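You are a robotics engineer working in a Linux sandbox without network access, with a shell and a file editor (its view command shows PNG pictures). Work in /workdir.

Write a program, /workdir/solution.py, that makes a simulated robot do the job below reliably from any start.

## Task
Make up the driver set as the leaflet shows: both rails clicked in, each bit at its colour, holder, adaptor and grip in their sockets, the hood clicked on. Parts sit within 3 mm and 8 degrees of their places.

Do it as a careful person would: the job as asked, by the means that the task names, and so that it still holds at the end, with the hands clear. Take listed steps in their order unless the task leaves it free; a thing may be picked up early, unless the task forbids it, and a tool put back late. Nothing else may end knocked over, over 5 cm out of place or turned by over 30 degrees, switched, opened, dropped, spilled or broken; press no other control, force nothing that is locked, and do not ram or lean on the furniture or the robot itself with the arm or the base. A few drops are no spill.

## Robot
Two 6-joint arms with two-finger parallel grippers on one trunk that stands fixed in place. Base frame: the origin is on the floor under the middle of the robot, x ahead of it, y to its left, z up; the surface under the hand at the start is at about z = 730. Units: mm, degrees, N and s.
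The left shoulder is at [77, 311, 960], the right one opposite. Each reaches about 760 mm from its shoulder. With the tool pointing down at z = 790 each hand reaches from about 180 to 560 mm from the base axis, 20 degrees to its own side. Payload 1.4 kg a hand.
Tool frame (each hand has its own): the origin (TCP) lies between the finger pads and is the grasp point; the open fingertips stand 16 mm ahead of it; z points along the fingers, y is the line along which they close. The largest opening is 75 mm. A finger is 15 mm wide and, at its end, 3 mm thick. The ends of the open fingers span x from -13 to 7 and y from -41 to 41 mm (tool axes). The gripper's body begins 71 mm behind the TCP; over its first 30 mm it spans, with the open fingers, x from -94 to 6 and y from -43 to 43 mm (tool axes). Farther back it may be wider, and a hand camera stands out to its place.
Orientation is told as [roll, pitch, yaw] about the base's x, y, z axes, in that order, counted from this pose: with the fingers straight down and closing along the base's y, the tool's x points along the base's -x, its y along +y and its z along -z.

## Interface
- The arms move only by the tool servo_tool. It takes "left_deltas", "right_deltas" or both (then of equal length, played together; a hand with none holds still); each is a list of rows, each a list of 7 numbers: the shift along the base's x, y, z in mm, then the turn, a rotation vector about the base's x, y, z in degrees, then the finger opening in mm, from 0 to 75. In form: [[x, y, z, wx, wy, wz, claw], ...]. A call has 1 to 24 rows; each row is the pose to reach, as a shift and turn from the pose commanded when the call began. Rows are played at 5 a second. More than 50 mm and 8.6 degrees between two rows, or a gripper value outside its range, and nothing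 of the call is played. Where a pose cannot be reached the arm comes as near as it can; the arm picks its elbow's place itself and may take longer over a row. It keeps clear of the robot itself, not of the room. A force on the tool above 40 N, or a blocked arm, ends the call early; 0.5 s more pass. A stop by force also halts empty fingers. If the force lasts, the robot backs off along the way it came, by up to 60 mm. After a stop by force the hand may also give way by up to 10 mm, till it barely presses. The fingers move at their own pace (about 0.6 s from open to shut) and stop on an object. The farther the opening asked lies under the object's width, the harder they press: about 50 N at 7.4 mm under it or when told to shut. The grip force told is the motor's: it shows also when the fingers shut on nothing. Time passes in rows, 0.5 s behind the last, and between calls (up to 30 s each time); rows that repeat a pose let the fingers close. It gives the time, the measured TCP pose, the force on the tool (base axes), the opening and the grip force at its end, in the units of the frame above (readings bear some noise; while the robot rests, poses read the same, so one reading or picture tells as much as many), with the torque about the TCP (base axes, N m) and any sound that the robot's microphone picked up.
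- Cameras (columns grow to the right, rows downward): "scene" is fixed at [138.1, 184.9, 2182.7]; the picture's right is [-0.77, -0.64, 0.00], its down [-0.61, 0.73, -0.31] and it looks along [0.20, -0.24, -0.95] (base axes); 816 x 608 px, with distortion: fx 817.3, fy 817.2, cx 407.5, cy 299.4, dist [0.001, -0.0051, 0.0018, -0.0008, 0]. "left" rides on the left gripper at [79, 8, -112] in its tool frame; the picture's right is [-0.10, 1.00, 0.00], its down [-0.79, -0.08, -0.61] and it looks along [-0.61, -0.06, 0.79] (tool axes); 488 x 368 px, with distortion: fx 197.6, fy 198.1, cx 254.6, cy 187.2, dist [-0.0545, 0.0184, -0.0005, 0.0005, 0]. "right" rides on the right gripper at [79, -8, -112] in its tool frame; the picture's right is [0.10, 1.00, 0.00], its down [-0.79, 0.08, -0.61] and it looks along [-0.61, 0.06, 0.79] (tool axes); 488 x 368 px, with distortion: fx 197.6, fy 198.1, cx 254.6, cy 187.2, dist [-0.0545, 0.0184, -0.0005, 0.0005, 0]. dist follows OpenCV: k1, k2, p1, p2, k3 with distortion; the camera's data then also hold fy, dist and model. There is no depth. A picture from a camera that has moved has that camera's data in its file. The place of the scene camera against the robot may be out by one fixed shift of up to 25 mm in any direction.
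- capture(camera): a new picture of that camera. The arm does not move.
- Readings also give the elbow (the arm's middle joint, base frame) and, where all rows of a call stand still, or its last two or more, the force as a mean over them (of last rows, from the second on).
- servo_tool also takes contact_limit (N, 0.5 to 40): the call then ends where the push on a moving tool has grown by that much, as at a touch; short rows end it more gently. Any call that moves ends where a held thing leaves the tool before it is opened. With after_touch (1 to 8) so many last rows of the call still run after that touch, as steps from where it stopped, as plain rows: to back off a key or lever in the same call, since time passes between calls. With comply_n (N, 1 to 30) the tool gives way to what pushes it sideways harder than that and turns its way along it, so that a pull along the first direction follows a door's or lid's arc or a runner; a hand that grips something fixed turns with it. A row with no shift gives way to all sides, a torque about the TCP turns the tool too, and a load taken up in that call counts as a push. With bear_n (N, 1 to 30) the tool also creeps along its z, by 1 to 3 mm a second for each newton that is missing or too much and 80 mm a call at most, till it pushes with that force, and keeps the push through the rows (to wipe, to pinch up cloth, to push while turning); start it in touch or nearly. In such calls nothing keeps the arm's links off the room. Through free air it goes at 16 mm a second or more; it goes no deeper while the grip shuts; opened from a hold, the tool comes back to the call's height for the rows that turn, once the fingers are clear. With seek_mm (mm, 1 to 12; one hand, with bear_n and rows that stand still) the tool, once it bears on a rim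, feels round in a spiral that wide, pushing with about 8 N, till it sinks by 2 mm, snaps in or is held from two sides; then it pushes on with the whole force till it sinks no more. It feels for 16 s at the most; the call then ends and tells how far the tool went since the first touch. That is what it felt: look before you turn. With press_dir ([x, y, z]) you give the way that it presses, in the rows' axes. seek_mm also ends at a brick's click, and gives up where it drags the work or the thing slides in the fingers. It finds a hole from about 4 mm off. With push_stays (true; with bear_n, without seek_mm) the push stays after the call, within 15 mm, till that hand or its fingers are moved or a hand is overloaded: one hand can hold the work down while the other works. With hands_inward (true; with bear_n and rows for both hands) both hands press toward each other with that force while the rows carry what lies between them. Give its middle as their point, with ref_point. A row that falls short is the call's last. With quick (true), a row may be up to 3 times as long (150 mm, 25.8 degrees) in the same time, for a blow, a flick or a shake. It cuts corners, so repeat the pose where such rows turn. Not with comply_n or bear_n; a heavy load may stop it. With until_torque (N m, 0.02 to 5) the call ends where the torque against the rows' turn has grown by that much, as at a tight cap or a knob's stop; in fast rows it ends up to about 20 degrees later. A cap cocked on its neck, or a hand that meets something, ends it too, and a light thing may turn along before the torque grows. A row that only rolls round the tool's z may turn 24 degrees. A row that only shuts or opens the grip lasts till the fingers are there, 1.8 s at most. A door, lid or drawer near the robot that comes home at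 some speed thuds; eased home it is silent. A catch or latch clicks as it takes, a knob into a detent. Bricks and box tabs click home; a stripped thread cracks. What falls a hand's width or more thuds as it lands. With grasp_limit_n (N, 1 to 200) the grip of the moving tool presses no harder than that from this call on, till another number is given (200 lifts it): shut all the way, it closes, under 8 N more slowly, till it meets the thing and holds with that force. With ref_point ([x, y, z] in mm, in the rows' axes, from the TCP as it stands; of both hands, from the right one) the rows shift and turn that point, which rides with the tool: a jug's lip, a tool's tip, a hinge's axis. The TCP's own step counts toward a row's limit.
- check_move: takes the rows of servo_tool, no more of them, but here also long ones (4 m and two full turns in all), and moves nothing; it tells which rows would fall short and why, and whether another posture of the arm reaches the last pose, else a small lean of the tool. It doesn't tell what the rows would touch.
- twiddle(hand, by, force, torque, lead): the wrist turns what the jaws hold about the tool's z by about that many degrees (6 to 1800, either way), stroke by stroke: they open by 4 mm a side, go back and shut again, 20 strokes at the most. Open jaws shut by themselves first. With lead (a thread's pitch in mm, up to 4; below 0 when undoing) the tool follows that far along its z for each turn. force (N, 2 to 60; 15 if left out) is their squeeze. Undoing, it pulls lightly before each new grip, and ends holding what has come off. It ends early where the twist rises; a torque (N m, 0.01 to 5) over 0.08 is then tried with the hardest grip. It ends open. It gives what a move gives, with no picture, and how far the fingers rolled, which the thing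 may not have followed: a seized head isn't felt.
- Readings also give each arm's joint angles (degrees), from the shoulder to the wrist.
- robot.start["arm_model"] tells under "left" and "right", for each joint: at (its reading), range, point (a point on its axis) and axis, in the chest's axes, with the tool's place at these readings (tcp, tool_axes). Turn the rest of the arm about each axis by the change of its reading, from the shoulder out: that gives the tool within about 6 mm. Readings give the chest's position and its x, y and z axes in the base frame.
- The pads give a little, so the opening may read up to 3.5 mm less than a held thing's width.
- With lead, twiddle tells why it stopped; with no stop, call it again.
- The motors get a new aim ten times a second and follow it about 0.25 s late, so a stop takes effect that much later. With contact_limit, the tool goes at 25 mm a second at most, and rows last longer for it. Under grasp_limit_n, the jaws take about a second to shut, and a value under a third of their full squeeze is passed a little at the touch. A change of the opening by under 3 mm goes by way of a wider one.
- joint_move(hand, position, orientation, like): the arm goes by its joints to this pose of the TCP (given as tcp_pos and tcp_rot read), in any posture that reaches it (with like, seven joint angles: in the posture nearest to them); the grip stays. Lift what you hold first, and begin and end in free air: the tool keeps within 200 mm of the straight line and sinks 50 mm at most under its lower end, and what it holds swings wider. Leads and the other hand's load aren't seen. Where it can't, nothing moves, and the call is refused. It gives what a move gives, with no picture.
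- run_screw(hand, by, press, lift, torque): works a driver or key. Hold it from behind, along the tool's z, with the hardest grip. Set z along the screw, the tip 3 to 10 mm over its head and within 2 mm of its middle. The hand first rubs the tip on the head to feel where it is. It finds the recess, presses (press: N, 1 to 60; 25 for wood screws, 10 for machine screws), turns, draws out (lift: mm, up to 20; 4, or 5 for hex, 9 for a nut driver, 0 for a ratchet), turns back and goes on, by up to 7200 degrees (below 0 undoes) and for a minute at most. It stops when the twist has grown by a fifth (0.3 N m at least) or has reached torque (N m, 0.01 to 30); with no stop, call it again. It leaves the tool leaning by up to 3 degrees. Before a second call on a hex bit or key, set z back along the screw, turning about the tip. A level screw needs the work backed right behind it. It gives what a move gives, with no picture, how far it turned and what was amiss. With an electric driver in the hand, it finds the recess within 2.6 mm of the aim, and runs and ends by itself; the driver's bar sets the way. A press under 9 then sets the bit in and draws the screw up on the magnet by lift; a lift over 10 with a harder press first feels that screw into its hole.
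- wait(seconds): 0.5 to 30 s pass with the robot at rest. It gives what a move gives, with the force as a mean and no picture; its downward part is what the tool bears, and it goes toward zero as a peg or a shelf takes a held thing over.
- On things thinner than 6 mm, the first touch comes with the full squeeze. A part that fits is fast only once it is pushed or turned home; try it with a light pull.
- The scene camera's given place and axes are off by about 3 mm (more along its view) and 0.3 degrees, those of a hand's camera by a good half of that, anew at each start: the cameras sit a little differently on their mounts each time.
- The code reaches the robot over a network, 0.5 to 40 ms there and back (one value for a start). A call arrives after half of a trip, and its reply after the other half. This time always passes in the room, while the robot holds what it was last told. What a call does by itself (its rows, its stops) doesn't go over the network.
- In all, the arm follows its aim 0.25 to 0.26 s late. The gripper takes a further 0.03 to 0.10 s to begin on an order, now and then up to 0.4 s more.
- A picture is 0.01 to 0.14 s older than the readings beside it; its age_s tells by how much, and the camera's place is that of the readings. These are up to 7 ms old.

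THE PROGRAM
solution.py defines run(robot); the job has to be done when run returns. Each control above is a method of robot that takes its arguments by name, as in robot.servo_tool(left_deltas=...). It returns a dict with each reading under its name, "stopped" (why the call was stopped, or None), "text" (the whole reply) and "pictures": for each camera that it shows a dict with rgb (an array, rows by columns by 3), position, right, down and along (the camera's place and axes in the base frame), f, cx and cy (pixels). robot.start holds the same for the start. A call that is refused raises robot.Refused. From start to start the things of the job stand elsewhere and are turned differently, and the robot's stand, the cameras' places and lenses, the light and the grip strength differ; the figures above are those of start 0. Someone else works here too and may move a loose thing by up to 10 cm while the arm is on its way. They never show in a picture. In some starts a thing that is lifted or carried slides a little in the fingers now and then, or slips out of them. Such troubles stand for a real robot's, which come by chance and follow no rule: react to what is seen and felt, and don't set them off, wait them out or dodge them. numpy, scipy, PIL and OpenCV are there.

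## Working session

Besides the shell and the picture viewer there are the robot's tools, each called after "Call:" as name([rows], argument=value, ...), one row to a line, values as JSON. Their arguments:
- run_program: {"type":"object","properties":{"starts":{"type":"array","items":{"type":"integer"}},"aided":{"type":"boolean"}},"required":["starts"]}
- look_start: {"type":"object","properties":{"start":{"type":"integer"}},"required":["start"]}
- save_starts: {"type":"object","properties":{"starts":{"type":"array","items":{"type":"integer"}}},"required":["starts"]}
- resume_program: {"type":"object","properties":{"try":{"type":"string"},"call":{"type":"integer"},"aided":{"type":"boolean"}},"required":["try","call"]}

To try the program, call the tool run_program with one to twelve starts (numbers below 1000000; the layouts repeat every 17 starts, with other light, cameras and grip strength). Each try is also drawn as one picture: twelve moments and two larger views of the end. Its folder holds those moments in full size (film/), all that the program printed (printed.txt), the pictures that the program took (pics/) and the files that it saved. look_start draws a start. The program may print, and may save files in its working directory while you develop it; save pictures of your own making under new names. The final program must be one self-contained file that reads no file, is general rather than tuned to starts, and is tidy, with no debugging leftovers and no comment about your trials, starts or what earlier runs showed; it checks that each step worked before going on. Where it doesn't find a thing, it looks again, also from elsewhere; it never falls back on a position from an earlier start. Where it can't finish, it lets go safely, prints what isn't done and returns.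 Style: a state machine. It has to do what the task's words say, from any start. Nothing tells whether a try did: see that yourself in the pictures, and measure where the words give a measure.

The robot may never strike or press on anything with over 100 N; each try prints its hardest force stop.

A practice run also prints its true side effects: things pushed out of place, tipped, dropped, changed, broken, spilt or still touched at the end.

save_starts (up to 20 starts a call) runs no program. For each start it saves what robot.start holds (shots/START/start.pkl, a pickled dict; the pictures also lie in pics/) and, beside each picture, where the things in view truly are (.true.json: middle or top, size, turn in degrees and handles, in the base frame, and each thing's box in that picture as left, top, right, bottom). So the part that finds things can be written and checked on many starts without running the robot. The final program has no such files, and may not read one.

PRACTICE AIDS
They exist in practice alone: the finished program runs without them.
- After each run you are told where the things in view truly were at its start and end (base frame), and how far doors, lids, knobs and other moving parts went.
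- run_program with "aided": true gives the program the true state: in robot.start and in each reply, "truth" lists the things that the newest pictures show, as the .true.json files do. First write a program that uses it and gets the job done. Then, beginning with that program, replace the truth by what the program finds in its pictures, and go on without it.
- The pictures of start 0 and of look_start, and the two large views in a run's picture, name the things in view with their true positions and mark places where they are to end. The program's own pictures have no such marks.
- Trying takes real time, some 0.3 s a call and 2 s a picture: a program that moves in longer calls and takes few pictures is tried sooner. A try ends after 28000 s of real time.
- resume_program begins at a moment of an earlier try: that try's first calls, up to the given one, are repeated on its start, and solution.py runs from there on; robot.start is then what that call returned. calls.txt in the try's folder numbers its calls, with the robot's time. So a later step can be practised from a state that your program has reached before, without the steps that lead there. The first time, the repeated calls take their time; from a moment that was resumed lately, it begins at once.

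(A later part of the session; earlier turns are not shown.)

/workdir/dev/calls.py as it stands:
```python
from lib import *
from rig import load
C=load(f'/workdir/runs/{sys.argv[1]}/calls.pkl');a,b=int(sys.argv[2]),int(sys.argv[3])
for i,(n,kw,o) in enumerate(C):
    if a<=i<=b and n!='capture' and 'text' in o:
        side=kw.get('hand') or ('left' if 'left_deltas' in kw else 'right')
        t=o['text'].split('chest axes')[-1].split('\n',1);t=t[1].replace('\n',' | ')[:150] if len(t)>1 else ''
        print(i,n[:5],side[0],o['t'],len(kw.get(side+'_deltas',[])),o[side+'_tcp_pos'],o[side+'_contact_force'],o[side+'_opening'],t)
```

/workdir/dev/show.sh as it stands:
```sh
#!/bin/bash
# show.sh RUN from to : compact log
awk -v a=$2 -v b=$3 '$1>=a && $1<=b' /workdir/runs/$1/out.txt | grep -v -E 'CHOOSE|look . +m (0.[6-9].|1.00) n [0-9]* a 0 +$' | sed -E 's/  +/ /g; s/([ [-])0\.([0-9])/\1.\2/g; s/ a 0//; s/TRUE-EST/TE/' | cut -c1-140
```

```bash
cd /workdir/dev && ./show.sh 020_start13 84 130 | cut -c1-150 | head -n 36; python3 calls.py 020_start13 108 124 | cut -c1-200; python3 ds.py 020_start13 '[112,114,117,120]' 1 4
```

```text
84 trimmed [.02 .01 -.05 -.01 .05 -.01]
85 look l m .82 n 548 held .93 TE [-.11 .09 -.14] tilt 0/0
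85 align [1.36 .25 -.14 -.12 .04 .06] 1.42
89 trimmed [-.03 -.06 .00 -.00 .04 -.19]
90 dip -> [-.01 .07 4.3 .28 .19 .26]
90 CLICK_IN rail left
92 look l m .82 n 522 held .89 TE [-.42 -.21 -.06] tilt 0/0
92 push 4.83 2 .00 -> [.38 .39 .16 -.08 .04 .18] [-1.20 .70 6.1] snap
92 LET_GO rail left
96 check rail [.33 -.03 -.46 -.31 .40 .08] 135.00 .94
96 APPROACH rail left
96 pick right l35 t0 True [17.0]
100 GRASP rail right
102 align [-8.0 -.70 -10.1 .09 1.9 1.39] 9.07
104 trimmed [.36 .13 -.69 -.02 -.04 .16]
105 align [-.49 -.43 2.1 -.10 -.10 1.22] 1.56
113 trimmed [.48 .07 .86 .45 .02 .07]
114 shut 15.00 [15.2 -.00 18.5]
115 SETBACK the hand fell short
115 RECOVER rail right
118 SETBACK the hand fell short
118 RECOVER rail right
121 SETBACK stopped in row 5 (right hand): the force on the tool passed its limit at 40 N (the readings are from after the stop); the comman
121 RECOVER rail right
124 SETBACK stopped in row 9 (right hand): the force on the tool passed its limit at 40 N (the readings are from after the stop); the comman
124 RECOVER rail right
127 SETBACK stopped in row 6 (right hand): the force on the tool passed its limit at 40 N (the readings are from after the stop); the comman
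127 RECOVER rail right
130 SETBACK stopped in row 10 (right hand): the force on the tool passed its limit at 40 N (the readings are from after the stop); the comma
130 END cpu 27 real 240
108 servo r 179.3 4 [592.1, -118.2, 765.7] [-4.0, -2.6, -0.8] 28.7 
109 servo r 180.6 4 [592.1, -118.2, 767.5] [2.5, 0.6, -1.0] 28.7 
110 servo r 182.0 4 [599.5, -113.7, 776.8] [4.3, 1.4, -0.2] 28.7 
111 servo r 183.3 4 [596.4, -115.0, 773.2] [-1.8, -0.6, 0.1] 28.7 
112 servo r 184.6 4 [593.0, -116.0, 768.9] [5.7, 2.6, -0.2] 28.7 
113 servo r 186.0 4 [594.3, -116.0, 770.2] [1.3, 0.7, -0.5] 28.7 
114 servo r 186.9 1 [594.2, -115.6, 770.3] [3.1, 2.2, -1.1] 15.0 
115 servo r 189.9 12 [578.5, -124.8, 820.0] [-2.4, -0.4, -2.1] 15.0 
116 joint r 190.6 0 [585.3, -120.8, 836.6] [-0.6, -1.0, 0.9] 15.0 
117 servo r 191.3 1 [585.8, -120.9, 830.8] [-9.4, -5.4, 0.0] 15.0 
118 servo r 193.3 7 [569.3, -129.8, 804.9] [-20.9, -11.6, -6.8] 15.0 
119 joint r 194.1 0 [569.6, -128.9, 803.6] [-10.6, -5.8, -0.9] 15.0 
120 servo r 194.8 1 [569.5, -129.0, 803.5] [-12.2, -6.6, -1.7] 15.0 
121 servo r 196.3 9 [557.4, -135.8, 774.1] [7.0, 3.7, -1.6] 15.0 stops so far: 1, the hardest at 40 N | stopped in row 5 (right hand): the force on the tool passed its limit at 40 N (the readings are 
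122 joint r 197.1 0 [552.4, -137.9, 766.6] [6.6, 3.4, -2.1] 15.0 stops so far: 1, the hardest at 40 N
123 servo r 197.9 1 [559.6, -134.1, 781.5] [2.7, 0.9, -0.1] 15.0 stops so far: 1, the hardest at 40 N
124 servo r 200.1 11 [562.3, -133.4, 790.3] [0.1, 0.4, -0.7] 15.0 stops so far: 2, the hardest at 40 N | stopped in row 9 (right hand): the force on the tool passed its limit at 40 N (the readings areTraceback (most recent call last):
  File "/workdir/dev/ds.py", line 29, in <module>
    mont(ims,int(sys.argv[4]),1,'/workdir/v/a.png',L)
    ~~~~^^^^^^^^^^^^^^^^^^^^^^^^^^^^^^^^^^^^^^^^^^^^^
  File "/workdir/dev/mont.py", line 5, in mont
    h=max(i.shape[0] for i in ims);w=max(i.shape[1] for i in ims)
ValueError: max() iterable argument is empty
```

View /workdir/runs/020_start13/film.png

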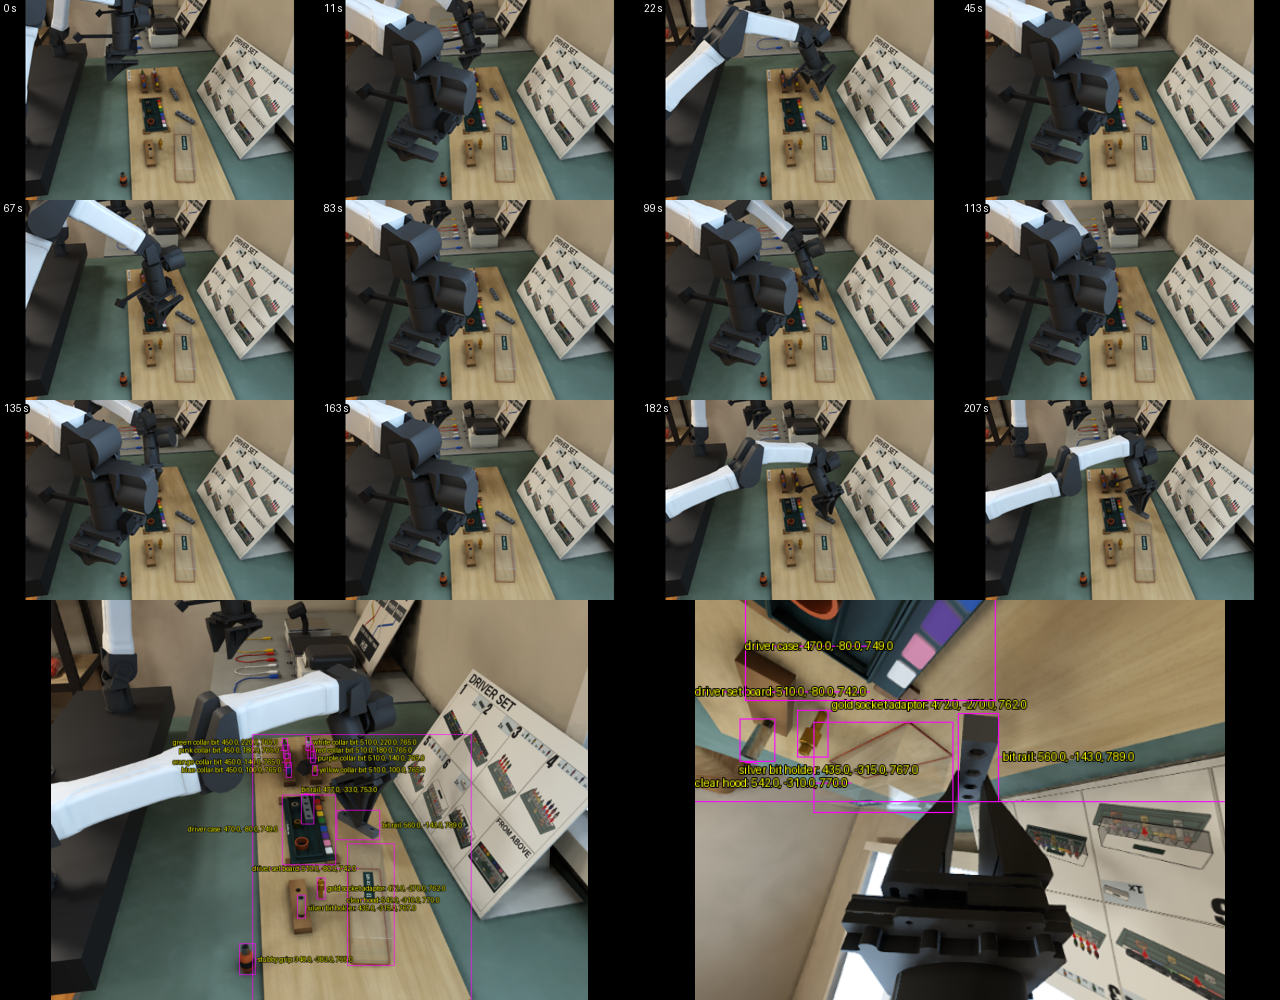

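```bash
cd /workdir && wc -l src/*.py && cat src/05_dev.py src/10_geom.py src/20_solid.py src/25_parts.py
```

```text
     1 src/05_dev.py
    93 src/10_geom.py
    95 src/20_solid.py
   115 src/25_parts.py
   294 src/30_vision.py
    97 src/32_relief.py
   168 src/34_kinds.py
   184 src/36_finder.py
    81 src/40_chain.py
   250 src/50_arm.py
   197 src/60_bench.py
   128 src/70_plan.py
    89 src/80_hands.py
   327 src/90_job.py
  2119 total
import sys; sys.path.insert(0, "/workdir/dev"); from hooks import log, shot, wrap, finish, halt  #D
import collections
import copy
import enum
import functools
import itertools

import cv2
import numpy as np
from scipy.linalg import block_diag
from scipy.spatial.transform import Rotation
from scipy.stats import qmc

# ---------------------------------------------------------------------------------------------
# Geometry. Poses are 4 x 4 matrices; lengths are in mm and angles in degrees.
# ---------------------------------------------------------------------------------------------

EX, EY, EZ = np.eye(3)
TOOL_DOWN = np.diag([-1.0, 1.0, -1.0])


def turn(vector):
    return cv2.Rodrigues(np.radians(np.asarray(vector, float)))[0]


def turn_of(matrix):
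    return np.degrees(Rotation.from_matrix(matrix).as_rotvec())


def pose(place=(0, 0, 0), axes=None):
    out = np.eye(4)
    out[:3, 3] = place
    if axes is not None:
        out[:3, :3] = axes
    return out


def inverse(frame):
    return pose(-frame[:3, :3].T @ frame[:3, 3], frame[:3, :3].T)


def carry(frame, points):
    return np.asarray(points, float) @ frame[:3, :3].T + frame[:3, 3]


def carry_each(frames, points):
    """The points as each of many frames carries them."""
    return np.float32(points) @ np.float32(frames[:, :3, :3]).swapaxes(1, 2) + np.float32(frames[:, None, :3, 3])


def shifted(frames, shift):
    out = np.array(frames)
    out[..., :3, 3] += shift
    return out


def level_poses(places, headings):
    """Every heading at every place."""
    turns = np.array([pose(axes=turn(EZ * heading)) for heading in headings])
    return shifted(np.tile(turns, (len(places), 1, 1)), np.repeat(places, len(turns), axis=0))


def lattice(*ranges):
    return np.stack(np.meshgrid(*ranges, indexing="ij"), -1).reshape(-1, len(ranges)).astype(float)


def nudged(frame, step):
    """The frame shifted by step[:3] and turned about its own origin by step[3:], in base axes."""
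    return pose(frame[:3, 3] + step[:3], turn(step[3:]) @ frame[:3, :3])


def step_between(start, end):
    return np.r_[end[:3, 3] - start[:3, 3], turn_of(end[:3, :3] @ start[:3, :3].T)]


def length(vector):
    return float(np.linalg.norm(vector))


def unit(vector):
    return vector / np.maximum(np.linalg.norm(vector, axis=-1, keepdims=True), 1e-9)


def azimuth(vector):
    return float(np.degrees(np.arctan2(vector[1], vector[0])))


def angle_between(a, b):
    return float(np.degrees(np.arccos(np.clip(unit(a) @ unit(b), -1, 1))))


def tool_axes(heading, lean, roll=0.0):
    """A tool that leans forward along the heading and is then rolled about its fingers."""
    return turn(EZ * heading) @ turn(-EY * lean) @ turn(EZ * roll) @ TOOL_DOWN


# ---------------------------------------------------------------------------------------------
# Solid models: everything is made of convex pieces of one colour each.
# ---------------------------------------------------------------------------------------------

class Piece:
    """A convex solid between two rings of corners. The edges of a piece of trust 0 are not used."""

    def __init__(self, low, high, colour, side=None, trust=1.0):
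        low, high = np.asarray(low, float), np.asarray(high, float)
        count = len(low)
        self.corners = np.vstack([low, high])
        self.trust = trust
        here, ahead = np.arange(count), np.roll(np.arange(count), -1)
        walls = np.cross(high[ahead] - low, high - low[ahead])
        caps = [np.cross(ring - ring.mean(0), ring[ahead] - ring.mean(0)).sum(0) for ring in (low, high)]
        normals = unit(np.vstack([walls, caps]))
        centres = np.vstack([(low + high + low[ahead] + high[ahead]) / 4, low.mean(0), high.mean(0)])
        outward = np.sign(np.sum(normals * (centres - self.corners.mean(0)), axis=1))
        self.normals = normals * outward[:, None]
        self.offsets = np.sum(self.normals * centres, axis=1)
        self.colours = np.array([colour if side is None else side] * count + [colour] * 2, float)
        self.ends = np.vstack([np.c_[here, ahead], np.c_[here, ahead] + count, np.c_[ahead, ahead + count]])
        self.faces = np.vstack([np.c_[here, np.full(count, count)], np.c_[here, np.full(count, count + 1)],
                                np.c_[here, ahead]])
        self.sharp = np.r_[np.ones(2 * count, bool), np.full(count, count < 9)]

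    def samples(self):
        """Points well inside, the more the larger the piece looks."""
        low, high = self.corners.min(0), self.corners.max(0)
        rim = np.minimum(1.6, (high - low) / 2.1)
        points = low + rim + (high - low - 2 * rim) * qmc.Halton(3, scramble=False).random(120)[1:]
        inside = (points @ self.normals.T < self.offsets - 0.8 * np.abs(self.normals) @ rim).all(1)
        return points[inside][:int(min(np.prod(np.sort(high - low)[1:]) / 14, 40))]


def box(x, y, z, colour, side=None, trust=1.0):
    ring = np.array([(x[0], y[0]), (x[1], y[0]), (x[1], y[1]), (x[0], y[1])], float)
    return Piece(np.c_[ring, [z[0]] * 4], np.c_[ring, [z[1]] * 4], colour, side, trust)


def rod(width, z, colour, side=None, at=(0, 0), trust=1.0):
    """An upright cylinder, or a cone if two widths are given."""
    angles = np.arange(16) * np.pi / 8
    ring = np.c_[np.cos(angles), np.sin(angles)] * 0.5064
    low, high = (np.c_[ring * w + at, [h] * 16] for w, h in zip(np.broadcast_to(width, 2), z))
    return Piece(low, high, colour, side, trust)


def hexagon(flats, z, colour, side=None, at=(0, 0), trust=1.0, corner=0.0):
    """An upright hexagonal prism with a corner in the given direction."""
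    angles = np.radians(np.arange(6) * 60 + corner)
    ring = np.c_[np.cos(angles), np.sin(angles)] * flats / np.sqrt(3) + at
    return Piece(np.c_[ring, [z[0]] * 6], np.c_[ring, [z[1]] * 6], colour, side, trust)


def about(middle, size):
    return middle - size / 2, middle + size / 2


class Shape:
    """Pieces that move together. Clear ones take up room, but do not show."""

    def __init__(self, pieces, clear=()):
        self.pieces, self.bulk = pieces, pieces + list(clear)
        first_face = np.cumsum([0] + [len(p.normals) for p in pieces])
        self.first_corner = np.cumsum([0] + [len(p.corners) for p in pieces])[:-1]
        self.corners = np.vstack([p.corners for p in pieces])
        self.normals = np.vstack([p.normals for p in pieces])
        self.offsets = np.concatenate([p.offsets for p in pieces])
        self.ends = np.vstack([p.corners[p.ends] for p in pieces])
        self.faces = np.vstack([p.faces + first for p, first in zip(pieces, first_face)])
        self.sharp = np.concatenate([p.sharp for p in pieces])
        self.trust = np.concatenate([np.full(len(p.ends), p.trust) for p in pieces])

    def cloud(self):
        """Points along all edges, for finding out what the shape would run into."""
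        points = np.vstack([np.linspace(a, b, int(length(b - a) / 8) + 2)
                            for piece in self.bulk for a, b in piece.corners[piece.ends]])
        return points[np.unique(np.floor(points / 6), axis=0, return_index=True)[1]]


class Body:
    """A shape at a pose. play: how far the pose may be out (x, y, z, then turns); None if fixed."""

    def __init__(self, shape, frame, play=None, on_hand=False, used=True):
        self.shape, self.frame, self.play, self.on_hand, self.used = shape, frame, play, on_hand, used
        self.seen = self.match = 0.0
        self.spread = None

    def backdrop(self):
        """A stand-in that only hides what lies behind it."""
        return Body(self.shape, self.frame, None, self.on_hand, False)


# ---------------------------------------------------------------------------------------------
# The things of the job. The board's and the case's origin is under the middle of the case, with
# the colour patches toward +x; a part's origin is the middle of its foot.
# ---------------------------------------------------------------------------------------------

WOOD, BROWN, BROWN_SIDE = (175, 145, 95), (120, 85, 54), (70, 43, 21)
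TEAL, TEAL_SIDE, DARK, STEEL = (25, 41, 42), (15, 24, 22), (18, 17, 16), (42, 34, 26)
UNKNOWN = (78, 100, 92)                     # taken for whatever no model covers: the table's colour
COLOURS = {"red": ((171, 38, 38), (110, 17, 12)), "orange": ((219, 110, 45), (142, 58, 14)),       # top, side
           "yellow": ((224, 188, 36), (158, 120, 14)), "green": ((45, 108, 45), (39, 86, 32)),
           "blue": ((34, 68, 135), (27, 46, 90)), "purple": ((83, 49, 115), (52, 27, 63)),
           "pink": ((215, 126, 143), (155, 80, 90)), "white": ((225, 222, 205), (180, 172, 150))}
BIT_PLACES = dict(zip(COLOURS, (80.0, 58.0, 36.0, 14.0, -14.0, -36.0, -58.0, -80.0)))
RACK_HOLES = [(x, y) for x in (-20, 40) for y in (180, 220, 260, 300)]
STAND_HOLES = [(-35, -180), (-35, -235)]
BOARD_X, BOARD_Y, BOARD_THICK = (-100, 180), (-400, 400), 10.0
PLATE, RAIL_X, SOCKET_X, LIP_X = 5.9, 7.0, -16.5, -5.0


def spot(width, height, at=(0, 0), trust=1.0):
    """A round hole, as it looks from above."""
    return rod(width, (height, height + 0.05), DARK, None, at, trust)


def board_shape():
    pieces = [box(BOARD_X, BOARD_Y, (-BOARD_THICK, 0), WOOD, (120, 90, 50), 0.5),
              box(about(-87, 14), about(333.5, 107), (0, 0.05), (205, 200, 190)),
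              box(about(-35, 28), about(-207.5, 105), (0, 13.9), BROWN, BROWN_SIDE)]
    pieces += [box(about(x, 28), about(240, 170), (0, 13.9), BROWN, BROWN_SIDE) for x in (-20, 40)]
    pieces += [spot(8.5, 13.9, at) for at in RACK_HOLES + STAND_HOLES]
    for a, b in itertools.product((1, -1), repeat=2):
        pieces += [box(sorted((a * 50, a * 25)), sorted((b * 113, b * 105)), (0, 3.2), BROWN, BROWN_SIDE),
                   box(sorted((a * 50, a * 42)), sorted((b * 113, b * 88)), (0, 3.2), BROWN, BROWN_SIDE)]
    return Shape(pieces)


def case_shape():
    pieces = [box(about(0, 82), about(0, 208), (0, PLATE), TEAL, TEAL_SIDE)]
    pieces += [box(about(34.1, 13.2), about(y, 17.3), (PLATE, PLATE + 0.05), COLOURS[name][0])
               for name, y in BIT_PLACES.items()]
    for y, top, side in ((60, (170, 170, 170), (35, 50, 52)), (0, (160, 135, 45), (35, 42, 20))):
        at = (SOCKET_X, y)
        pieces += [rod(15, (PLATE, 17.9), side, None, at, 0), rod(15, (17.9, 18.9), top, side, at),
                   hexagon(7, (18.9, 18.95), DARK, None, at)]
    at, top, side = (SOCKET_X, -60.1), (190, 90, 55), (120, 50, 28)
    pieces += [rod(25.3, (PLATE, 15.5), top, side, at, 0.3), rod(25.3, (15.5, 17.5), top, side, at),
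               rod(21.2, (17.5, 17.55), (95, 38, 20), None, at)]
    walls = [((-32, -30), (-97.5, 97.5), 12.1), ((20, 22), (-97.5, 97.5), 12.1), ((-32, 22), (95.5, 97.5), 12.1),
             ((-32, 22), (-97.5, -95.5), 12.1), ((-3.4, -1.4), (-93, 93), 11), ((15.4, 17.4), (-93, 93), 11)]
    pieces += [box(x, y, (PLATE, top), TEAL, (19, 36, 41), 0.3) for x, y, top in walls]
    return Shape(pieces)


def rail_shape():
    holes = [hexagon(8, (14, 14.05), (25, 25, 27), None, (x, 0), corner=30) for x in (-33, -11, 11, 33)]
    return Shape([box(about(0, 88), about(0, 16), (0, 14), (98, 101, 101), (56, 53, 48))] + holes)


def bit_shape(colours):
    return Shape([rod(6.9, (0, 23), STEEL, trust=0.6), rod(11.9, (23, 37.7), *colours),
                  rod((6.6, 4.5), (37.7, 49.5), (75, 68, 58), trust=0.1)])


def held_bit_shape(colours):
    """Between the fingers its top is in shade and its shank mirrors the board."""
    return Shape([rod(6.9, (0, 23), (88, 78, 62), trust=0.4), rod(11.9, (23, 37.7), (42, 38, 38), colours[1]),
                  rod((6.6, 4.5), (37.7, 49.5), DARK, trust=0.3)])


def holder_shape():
    """Its body mirrors what is around it; the shank and the hole in its top show best."""
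    return Shape([rod(6.9, (0, 22), (50, 38, 24)), rod(12, (22, 53), (127, 105, 73), trust=0.15),
                  rod(12, (53, 54), (225, 220, 205), (127, 105, 73), trust=0.4), spot(7.2, 54, trust=1.5)])


def adaptor_shape():
    return Shape([rod(7, (0, 21.7), (98, 62, 12)), rod(12.8, (21.7, 34.9), (160, 130, 45), (105, 69, 13)),
                  rod(7.2, (34.9, 45), (180, 155, 65), (103, 66, 11), trust=0.4)])


def grip_shape():
    orange = (125, 51, 23)
    return Shape([rod((17, 20.3), (0, 5), orange), rod(20.3, (5, 13), orange), rod(20.6, (13, 25), (18, 16, 15)),
                  rod(20.3, (25, 28), orange), rod((20.3, 14.5), (28, 37), orange),
                  rod(10.9, (37, 50), (150, 165, 185), (55, 60, 58)), spot(7, 50)])


def hood_shape():
    """The clear walls hardly show; its red rim and its label do."""
    red, rim = (150, 70, 50), (0, 1.7)
    return Shape([box((-101, 101), (-29.7, -27.7), rim, red), box((-101, 101), (27.7, 29.7), rim, red),
                  box((-101, -99), (-29.7, 29.7), rim, red), box((99, 101), (-29.7, 29.7), rim, red),
                  box(about(0, 61), about(0, 16.4), (60.1, 60.2), (52, 72, 76))],
                 [box(about(x, 25), about(0, 58), (0, 60), DARK) for x in np.arange(-87.5, 88, 25)])


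def leaflet_shape():
    """The sloping sheet; its origin is the middle of its lower edge."""
    ring = np.array([(0, 0), (148, 261), (149, 261), (149, 0)])
    return Shape([Piece(*(np.c_[ring[:, 0], [y] * 4, ring[:, 1]] for y in (-212, 212)), UNKNOWN, (215, 210, 195))])


def finger_shape(opening):
    """The fingers as the hand's camera sees them, and a mask over the gripper's body."""
    grey = (52, 52, 54)
    pieces = [box((-100, 12), (-75, 75), (-135, -44), grey, None, 0)]
    for s in (1, -1):
        rings = [[(near, s * (opening / 2 + inner), z), (near, s * (opening / 2 + outer), z),
                  (far, s * (opening / 2 + outer), z), (far, s * (opening / 2 + inner), z)]
                 for z, near, far, inner, outer in ((14.1, 7.6, -4.3, -0.4, 2.5), (-12.2, 7.3, -28.3, 0.2, 7.3),
                                                    (-44.5, 6.7, -60, 1.0, 21.3))]
        pieces += [Piece(rings[0], rings[1], grey), Piece(rings[1], rings[2], grey)]
    return Shape(pieces)
```

```bash
cd /workdir && cat src/40_chain.py src/50_arm.py
```

```text
# ---------------------------------------------------------------------------------------------
# Kinematics
# ---------------------------------------------------------------------------------------------

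JOINTS = [0, 1, 3, 4, 5, 6]                 # the readings that belong to real joints
STRAIGHT = 14.0                             # the elbow's angle when the arm is stretched


def wrapped(angle):
    return (angle + 180) % 360 - 180


class Chain:
    """Kinematics of one arm: a swivel, three parallel joints and two wrist joints whose axes meet."""

    def __init__(self, start, side):
        model = start["arm_model"][side]
        chest = pose(start["chest position"], Rotation.from_matrix(np.array(start["chest axes"]).T).as_matrix())
        self.zero = np.array(model["at"])[JOINTS]
        self.low, self.high = np.array(model["range"])[JOINTS].T
        self.points = carry(chest, np.array(model["point"])[JOINTS])
        self.axes = unit(np.array(model["axis"])[JOINTS] @ chest[:3, :3].T)
        self.crosses = np.array([np.cross(np.eye(3), axis) for axis in self.axes])
        self.tool = chest @ pose(model["tcp"], Rotation.from_matrix(np.array(model["tool_axes"]).T).as_matrix())
        self.shoulder = self.points[0]

        self.plain = np.r_[self.zero[:4], 90.0, self.zero[5]]
        tool, axes, points = self.links(self.plain)
        wrist = points[5] + axes[5] * ((points[4] - points[5]) @ axes[5])
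        self.wrist = carry(inverse(tool), wrist)
        self.outward = np.cross(axes[1], EZ)
        self.bones = np.diff((np.vstack([self.shoulder, points[1:4], wrist]) @ np.c_[self.outward, EZ]) @ [1, 1j])
        self.gimbal = Rotation.from_matrix(np.c_[axes[4], axes[1], np.cross(axes[4], axes[1])]).as_matrix()
        self.from_gimbal = tool[:3, :3].T @ self.gimbal
        self.senses = np.sign([axes[0, 2], axes[5] @ self.gimbal[:, 2]])

    def links(self, angles):
        """The tool's pose, and each joint's axis and a point on it."""
        bend = np.radians(np.asarray(angles, float) - self.zero)[..., None, None]
        steps = np.zeros(bend.shape[:-2] + (4, 4))
        steps[..., :3, :3] = (np.eye(3) + np.sin(bend) * self.crosses
                              + (1 - np.cos(bend)) * (self.crosses @ self.crosses))
        steps[..., :3, 3] = self.points - np.einsum("...jab,jb->...ja", steps[..., :3, :3], self.points)
        steps[..., 3, 3] = 1
        for k in range(1, 6):
            steps[..., k, :, :] = steps[..., k - 1, :, :] @ steps[..., k, :, :]
        axes = np.einsum("...jab,jb->...ja", steps[..., :3, :3], self.axes)
        points = np.einsum("...jab,jb->...ja", steps[..., :3, :3], self.points) + steps[..., :3, 3]
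        return steps[..., 5, :, :] @ self.tool, axes, points

    def forward(self, angles):
        return self.links(angles)[0]

    def rates(self, angles, point=None):
        """How a point of the tool moves (mm) and turns (degrees) for a degree of each joint."""
        tool, axes, points = self.links(angles)
        point = tool[:3, 3] if point is None else point
        return np.vstack([np.radians(np.cross(axes, point - points)).T, axes.T])

    def solve(self, frames):
        """Joint angles for tool poses, and the room that is left: mm of reach or twice the degrees to a limit."""
        frames = np.asarray(frames, float)
        flat = frames.reshape(-1, 4, 4)
        wrist = flat[:, :3, :3] @ self.wrist + flat[:, :3, 3] - self.shoulder
        swing = np.arctan2(wrist[:, 1], wrist[:, 0]) - np.radians(azimuth(self.outward))
        back = Rotation.from_rotvec(-swing[:, None] * EZ).as_matrix()
        rest = self.gimbal.T @ back @ flat[:, :3, :3] @ self.from_gimbal
        pitch = np.arctan2(rest[:, 0, 2], rest[:, 2, 2])
        side, roll = -np.arcsin(np.clip(rest[:, 1, 2], -1, 1)), np.arctan2(rest[:, 1, 0], rest[:, 1, 1])
        stub, upper, fore, hand = self.bones
        span = np.hypot(wrist[:, 0], wrist[:, 1]) + 1j * wrist[:, 2] - stub - hand * np.exp(-1j * pitch)
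        fold = np.arccos(np.clip((abs(span) ** 2 - abs(upper) ** 2 - abs(fore) ** 2) / abs(2 * upper * fore), -1, 1))
        lift = np.angle(span) - np.angle(abs(upper) + abs(fore) * np.exp(-1j * fold))
        first, second = np.angle(upper) - lift, np.angle(fore) - (lift - fold)
        bends = np.c_[swing * self.senses[0], first, second - first, pitch - second, side, roll * self.senses[1]]
        angles = wrapped(self.plain + np.degrees(bends))
        room = np.minimum(abs(upper) + abs(fore) - abs(span),
                          2 * np.minimum(angles - self.low, self.high - angles).min(1))
        return angles.reshape(frames.shape[:-2] + (6,)), room.reshape(frames.shape[:-2])


# ---------------------------------------------------------------------------------------------
# One arm. "tool" is the pose that the motors tell, "true" the pose that the pictures have shown.
# ---------------------------------------------------------------------------------------------

LAG = np.array([0.27, 1.42, 0.72, 0.68, 0.72, 0.68])        # how far friction holds each joint back
DROOP = np.array([0.0, 0.2, 0.05, 0.0, 0.0, 0.0])           # where in that band gravity leaves it
TRAIL = np.array([0.0, 0.0, 0.0, 0.5, 0.5, 0.5])            # by how many rows the wrist is later than the arm
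STICTION = np.array([0.5, 0.6, 0.35, 0.2, 0.1, 0.1])        # what a tap needs beyond the lag to move a joint
TAP_GAIN = np.array([2.0, 1.5, 2.0, 2.5, 3.3, 3.3])         # and beyond that for each degree of the step
JERK = np.array([0.11, 0.15, 0.2, 0.08, 0.05, 0.05])        # how uncertain that step is
SPRING = np.array([70.0, 70.0, 70.0, 10.0, 10.0, 10.0])     # the joints' stiffness, N m per radian
WIDE_OPEN = 75.0
Pace = collections.namedtuple("Pace", "most gather shed")   # a row's length, and how fast that grows and shrinks
CROSSING, RISING, SINKING, CREEPING = Pace(1, 0.4, 0.16), Pace(0.6, 0.045, 0.3), Pace(0.6, 0.2, 0.035), Pace(0.07, 0, 0)


class Setback(Exception):
    """A step did not go as planned."""


class Sag:
    """Learns from pictures how far the hand truly is from its readings, posture by posture."""

    STEADY = np.array([0.8, 1.0, 1.2, 2.0, 1.8, 1.8]) ** 2
    CHANGING = np.array([0.25, 0.5, 0.6, 0.9, 0.7, 0.5]) ** 2
    SLACK = np.array([0.15, 0.1, 0.1, 0.2, 0.1, 0.1]) ** 2
    SHIFT = np.diag([12.0, 12.0, 4.0, 0.0, 0.0, 0.0]) ** 2
    FRAME = np.diag([3.0, 3.0, 3.0, 0.3, 0.3, 0.3]) ** 2
    SPAN = np.array([45.0, 35.0, 45.0, 45.0, 40.0, 70.0])

    def __init__(self, chain):
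        self.chain = chain
        self.travel = 0.0
        self.looks = []
        self.shift = np.zeros(3)            # the part of the error that no posture changes

    def site(self, angles, travel):
        return angles[None], self.chain.rates(angles)[None], np.array([travel])

    def likeness(self, these, those):
        (qa, ja, ta), (qb, jb, tb) = these, those
        near = np.exp(-0.5 * np.sum(((qa[:, None] - qb) / self.SPAN) ** 2, axis=2))[..., None]
        recent = np.exp(-np.abs(ta[:, None] - tb) / 4.0)[..., None]
        joints = self.STEADY + near * self.CHANGING + recent * self.SLACK
        blocks = np.einsum("aij,abj,bkj->aibk", ja, joints, jb)
        blocks += (0.5 + 0.5 * near[:, None]) * self.FRAME[None, :, None, :] + self.SHIFT[None, :, None, :]
        return blocks.reshape(6 * len(qa), 6 * len(qb))

    def learn(self, angles, error, spread):
        if len(self.looks) >= 45:
            older = self.sites[0][:-3] / self.SPAN
            gaps = np.linalg.norm(older[:, None] - older, axis=2) + 99 * np.tri(len(older))
            del self.looks[gaps.min(1).argmin()]
        self.looks.append((self.site(angles, self.travel), error, spread))
        sites, errors, spreads = zip(*self.looks)
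        self.sites = [np.concatenate(column) for column in zip(*sites)]
        self.inverse = np.linalg.inv(self.likeness(self.sites, self.sites) + block_diag(*spreads))
        self.weights = self.inverse @ np.concatenate(errors)
        self.shift = (self.SHIFT @ self.weights.reshape(-1, 6).sum(0))[:3]

    def expect(self, angles, travel=0.0):
        """The likely error at these angles, reached after that much more travel, and its covariance."""
        here = self.site(angles, self.travel + travel)
        own = self.likeness(here, here)
        if not self.looks:
            return np.zeros(6), own
        shared = self.likeness(here, self.sites)
        return shared @ self.weights, own - shared @ self.inverse @ shared.T


class Arm:
    def __init__(self, robot, side):
        self.robot, self.side = robot, side
        self.chain = Chain(robot.start, side)
        self.sag = Sag(self.chain)
        self.angles, self.heard = self.chain.zero, ""
        self.take(robot.start)
        self.command, self.claw = self.angles, min(self.opening, WIDE_OPEN)
        self.bias, self.stickier = np.zeros(6), np.zeros((3, 6))
        self.mount = self.told_mount = inverse(self.tool) @ camera_pose(robot.start["pictures"][side])
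        self.calibrated, self.adrift, self.parked, self.load = False, False, False, None

    def take(self, reply):
        rot = Rotation.from_euler("xyz", reply[self.side + "_tcp_rot"], degrees=True).as_matrix()
        self.note(pose(reply[self.side + "_tcp_pos"], rot @ TOOL_DOWN),
                  np.array(reply[self.side + "_joint angles"])[JOINTS])
        self.opening = reply[self.side + "_opening"]
        self.heard += str(reply.get("heard", ""))
        self.force = np.array(reply[self.side + "_contact_force"])  #D

    def note(self, tool, rough):
        """Sharpens the rounded joint angles with the tool's pose."""
        rates = self.chain.rates(rough)
        angles = rough + np.linalg.solve(rates.T @ rates + np.eye(6),
                                         rates.T @ step_between(self.chain.forward(rough), tool))
        self.sag.travel += np.abs(angles - self.angles).max()
        self.angles, self.tool = angles, self.chain.forward(angles)
        self.true = nudged(self.tool, self.sag.expect(angles)[0])

    def solve(self, frames):
        """Rough joint angles for true poses, and the room that they leave."""
        return self.chain.solve(shifted(frames, -self.sag.shift))

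    def angles_for(self, frame):
        """The joint readings at which the hand truly has this pose."""
        angles = self.solve(frame)[0]
        for _ in range(3):
            error = self.sag.expect(angles, np.abs(angles - self.angles).max())[0]
            angles = self.chain.solve(nudged(frame, -error))[0]
        return angles

    def send(self, commands, claws=None):
        """Plays joint commands, with more rows put between any two that lie too far apart."""
        claws = np.broadcast_to(self.claw if claws is None else claws, len(commands)).clip(0, WIDE_OPEN)
        rows = [(self.command, self.claw)]
        for command, claw in zip(np.clip(commands, self.chain.low + 0.3, self.chain.high - 0.3), claws):
            step = step_between(*self.chain.forward(np.array([rows[-1][0], command])))
            count = int(max(length(step[:3]) / 46, length(step[3:]) / 8.0)) + 1
            rows += [(between, float(claw)) for between in np.linspace(rows[-1][0], command, count + 1)[1:]]
        for first in range(1, len(rows), 24):
            some, aim = rows[first:first + 24], self.chain.forward(self.command)
            deltas = [step_between(aim, self.chain.forward(command)).tolist() + [claw] for command, claw in some]
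            reply = self.robot.servo_tool(**{self.side + "_deltas": deltas})
            self.take(reply)
            self.command, self.claw = some[-1]
            if reply["stopped"]:
                self.command, self.bias, self.adrift = self.angles, np.zeros(6), True
                raise Setback(reply["stopped"])

    def rows_along(self, path, pace):
        """Commands for a path of joint angles: paced, and set ahead of each joint by its friction."""
        path = np.array([self.angles] + list(path))
        frames = self.chain.forward(path)
        steps = np.array([step_between(a, b) for a, b in zip(frames, frames[1:])])
        cost = np.hypot(np.linalg.norm(steps[:, :3], axis=1) / 42, np.linalg.norm(steps[:, 3:], axis=1) / 7.5)
        along, marks = np.r_[0, np.cumsum(cost + 1e-6)], [0]
        while marks[-1] < along[-1]:
            count = np.arange(np.count_nonzero(marks) + 1)
            marks = np.cumsum(np.minimum(pace.most, 0.07 + np.minimum(pace.gather * count, pace.shed * count[::-1])))
        marks = marks * along[-1] / marks[-1]
        wanted = np.array([np.interp(marks, along, column) for column in path.T]).T
        lead, rows = np.clip(self.command - self.bias - self.angles + DROOP, -LAG, LAG), []
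        for before, angles, after in zip(np.vstack([path[0], wanted]), wanted, np.vstack([wanted[1:], wanted[-1]])):
            lead = np.clip(lead + 8 * (angles - before), -LAG, LAG)
            rows.append(angles + lead - DROOP + TRAIL * (after - angles))
        return rows

    def line(self, start, goal):
        """Joint angles along the straight line between two postures."""
        first, last = self.chain.forward(np.array([start, goal]))
        step = step_between(first, last)
        shares = np.linspace(0, 1, int(length(step[:3]) / 10 + length(step[3:]) / 3) + 2)
        return list(self.chain.solve([nudged(first, step * share) for share in shares])[0][1:])

    def move(self, frames, pace, claw=None):
        """Takes the hand along straight lines through these true poses."""
        path = [self.angles]
        for frame in frames:
            path += self.line(path[-1], self.angles_for(frame))
        rows = self.rows_along(path[1:], pace)
        self.bias, self.parked = np.zeros(6), False
        self.send(rows + [rows[-1], 0.3 * rows[-1] + 0.7 * (path[-1] - DROOP)], claw)
        if length(step_between(self.tool, self.chain.forward(path[-1]))[:3]) > 18:
            self.adrift = True
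            raise Setback("the hand fell short")

    def tap(self, step):
        """Turns joints by small steps: a short jolt frees each, and for a longer step a pull follows it."""
        way, size, start = np.sign(step).astype(int), np.abs(step), self.angles
        lag = LAG + self.stickier[way, range(6)]
        rest = np.where(way, start + step - DROOP, self.command)
        jolt = np.where(way, start - DROOP + way * (lag + STICTION + TAP_GAIN * np.minimum(size, 0.35)), rest)
        pull = rest + way * lag * (size > 0.45)
        self.send([jolt] + [pull, pull] * int(size.max() > 0.45) + [rest])
        short = np.clip(size - way * (self.angles - start), -0.3, 0.3)
        self.stickier[way, range(6)] = np.clip(lag - LAG + short, -0.6, 0.9)

    def trim(self, point, wish, weights, near):
        """Makes a small step (shift of a point on the tool, turn) by those joints that can make it most exactly.
        Tells how much of it is left."""
        rates, start = weights @ self.chain.rates(self.angles, point - self.sag.shift), self.angles
        for _ in range(8):
            left, best = weights @ wish - rates @ (self.angles - start), (np.inf, None)
            for chosen in itertools.product((0.0, 1.0), repeat=6):
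                some = rates * chosen
                step = np.linalg.solve(some.T @ some + 0.02 * np.eye(6), some.T @ left)
                cost = np.sum((some @ step - left) ** 2) + np.sum((some * JERK) ** 2)
                best = min(best, (cost, step * (np.abs(step) > 0.03)), key=lambda pair: pair[0])
            if left @ left - best[0] < near ** 2:
                break
            self.tap(best[1])
        log("  trimmed", weights @ wish - rates @ (self.angles - start))  #D
        return length(weights @ wish - rates @ (self.angles - start))

    def swing(self, point):
        """How a point of the tool moves for a degree of the shoulder alone."""
        return self.chain.rates(self.angles, point - self.sag.shift)[:3, 1]

    def dip(self, point, depth):
        """Lowers a point by the shoulder alone, so that it keeps to its arc however the joints stick."""
        rows = self.rows_along([self.angles - np.eye(6)[1] * depth / self.swing(point)[2]], CREEPING)
        self.send(rows + rows[-1:] * 2)

    def press(self, point, step, force, claw=None):
        """Moves a point of the tool by a step (shift, turn about it) while it pushes down with this force."""
        goal = nudged(pose(point), np.asarray(step, float)) @ pose(-point) @ self.true
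        target = self.angles + self.solve(goal)[0] - self.solve(self.true)[0]
        rates = np.degrees(self.chain.rates(self.angles, point - self.sag.shift)[2]) / 1000
        bias = np.degrees(-force * rates / SPRING)
        rows = self.rows_along(self.line(self.angles, target), CREEPING)
        rows += [rows[-1]] * 2
        shares = np.minimum(np.arange(1, len(rows) + 1) / (len(rows) - 1), 1)[:, None]
        rows, self.bias = rows + self.bias + shares * (bias - self.bias), bias
        self.send(rows, None if claw is None else np.interp(range(len(rows)), (0, len(rows) - 2), (self.claw, claw)))

    def relax(self):
        self.bias = np.zeros(6)
        self.send([self.angles])

    def set_claw(self, claw):
        self.send([self.command], claw)

    def reset_aim(self, frame):
        """Goes to a pose in free air by a call that makes the commanded pose known again."""
        command = np.clip(self.angles_for(frame), self.chain.low + 2, self.chain.high - 2) - DROOP
        aim = self.chain.forward(command)
        rot = Rotation.from_matrix(aim[:3, :3] @ TOOL_DOWN).as_euler("xyz", degrees=True)
        self.take(self.robot.joint_move(hand=self.side, position=aim[:3, 3].tolist(), orientation=rot.tolist(),
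                                        like=np.insert(command, 2, 0).tolist()))
        self.command, self.bias, self.adrift = command, np.zeros(6), False

    def picture(self):
        """A view from the hand's camera, at the pose that is expected and with the play that this has."""
        reply = self.robot.capture(camera=self.side)
        picture = reply["pictures"][self.side]
        self.heard += str(reply.get("heard", ""))
        self.note(camera_pose(picture) @ inverse(self.told_mount), self.angles)
        view = View(picture, self.true, self.mount)
        view.play = np.linalg.inv(2 * self.sag.expect(self.angles)[1] + np.diag([0.5, 0.5, 0.5, 0.2, 0.2, 0.2]) ** 2)
        return view

    def learn(self, view):
        """Takes in what the picture itself, without the expectation, tells of the hand's pose."""
        weight = np.linalg.inv(view.spread)
        spread = np.linalg.inv(weight - view.play + stiffness([30, 30, 30, 10, 10, 10]))
        error = step_between(self.tool, self.true) + spread @ weight @ step_between(self.true, view.frame)
        self.sag.learn(self.angles, error, spread + np.diag([0.05, 0.05, 0.05, 0.02, 0.02, 0.02]) ** 2)
        self.true = view.frame
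```

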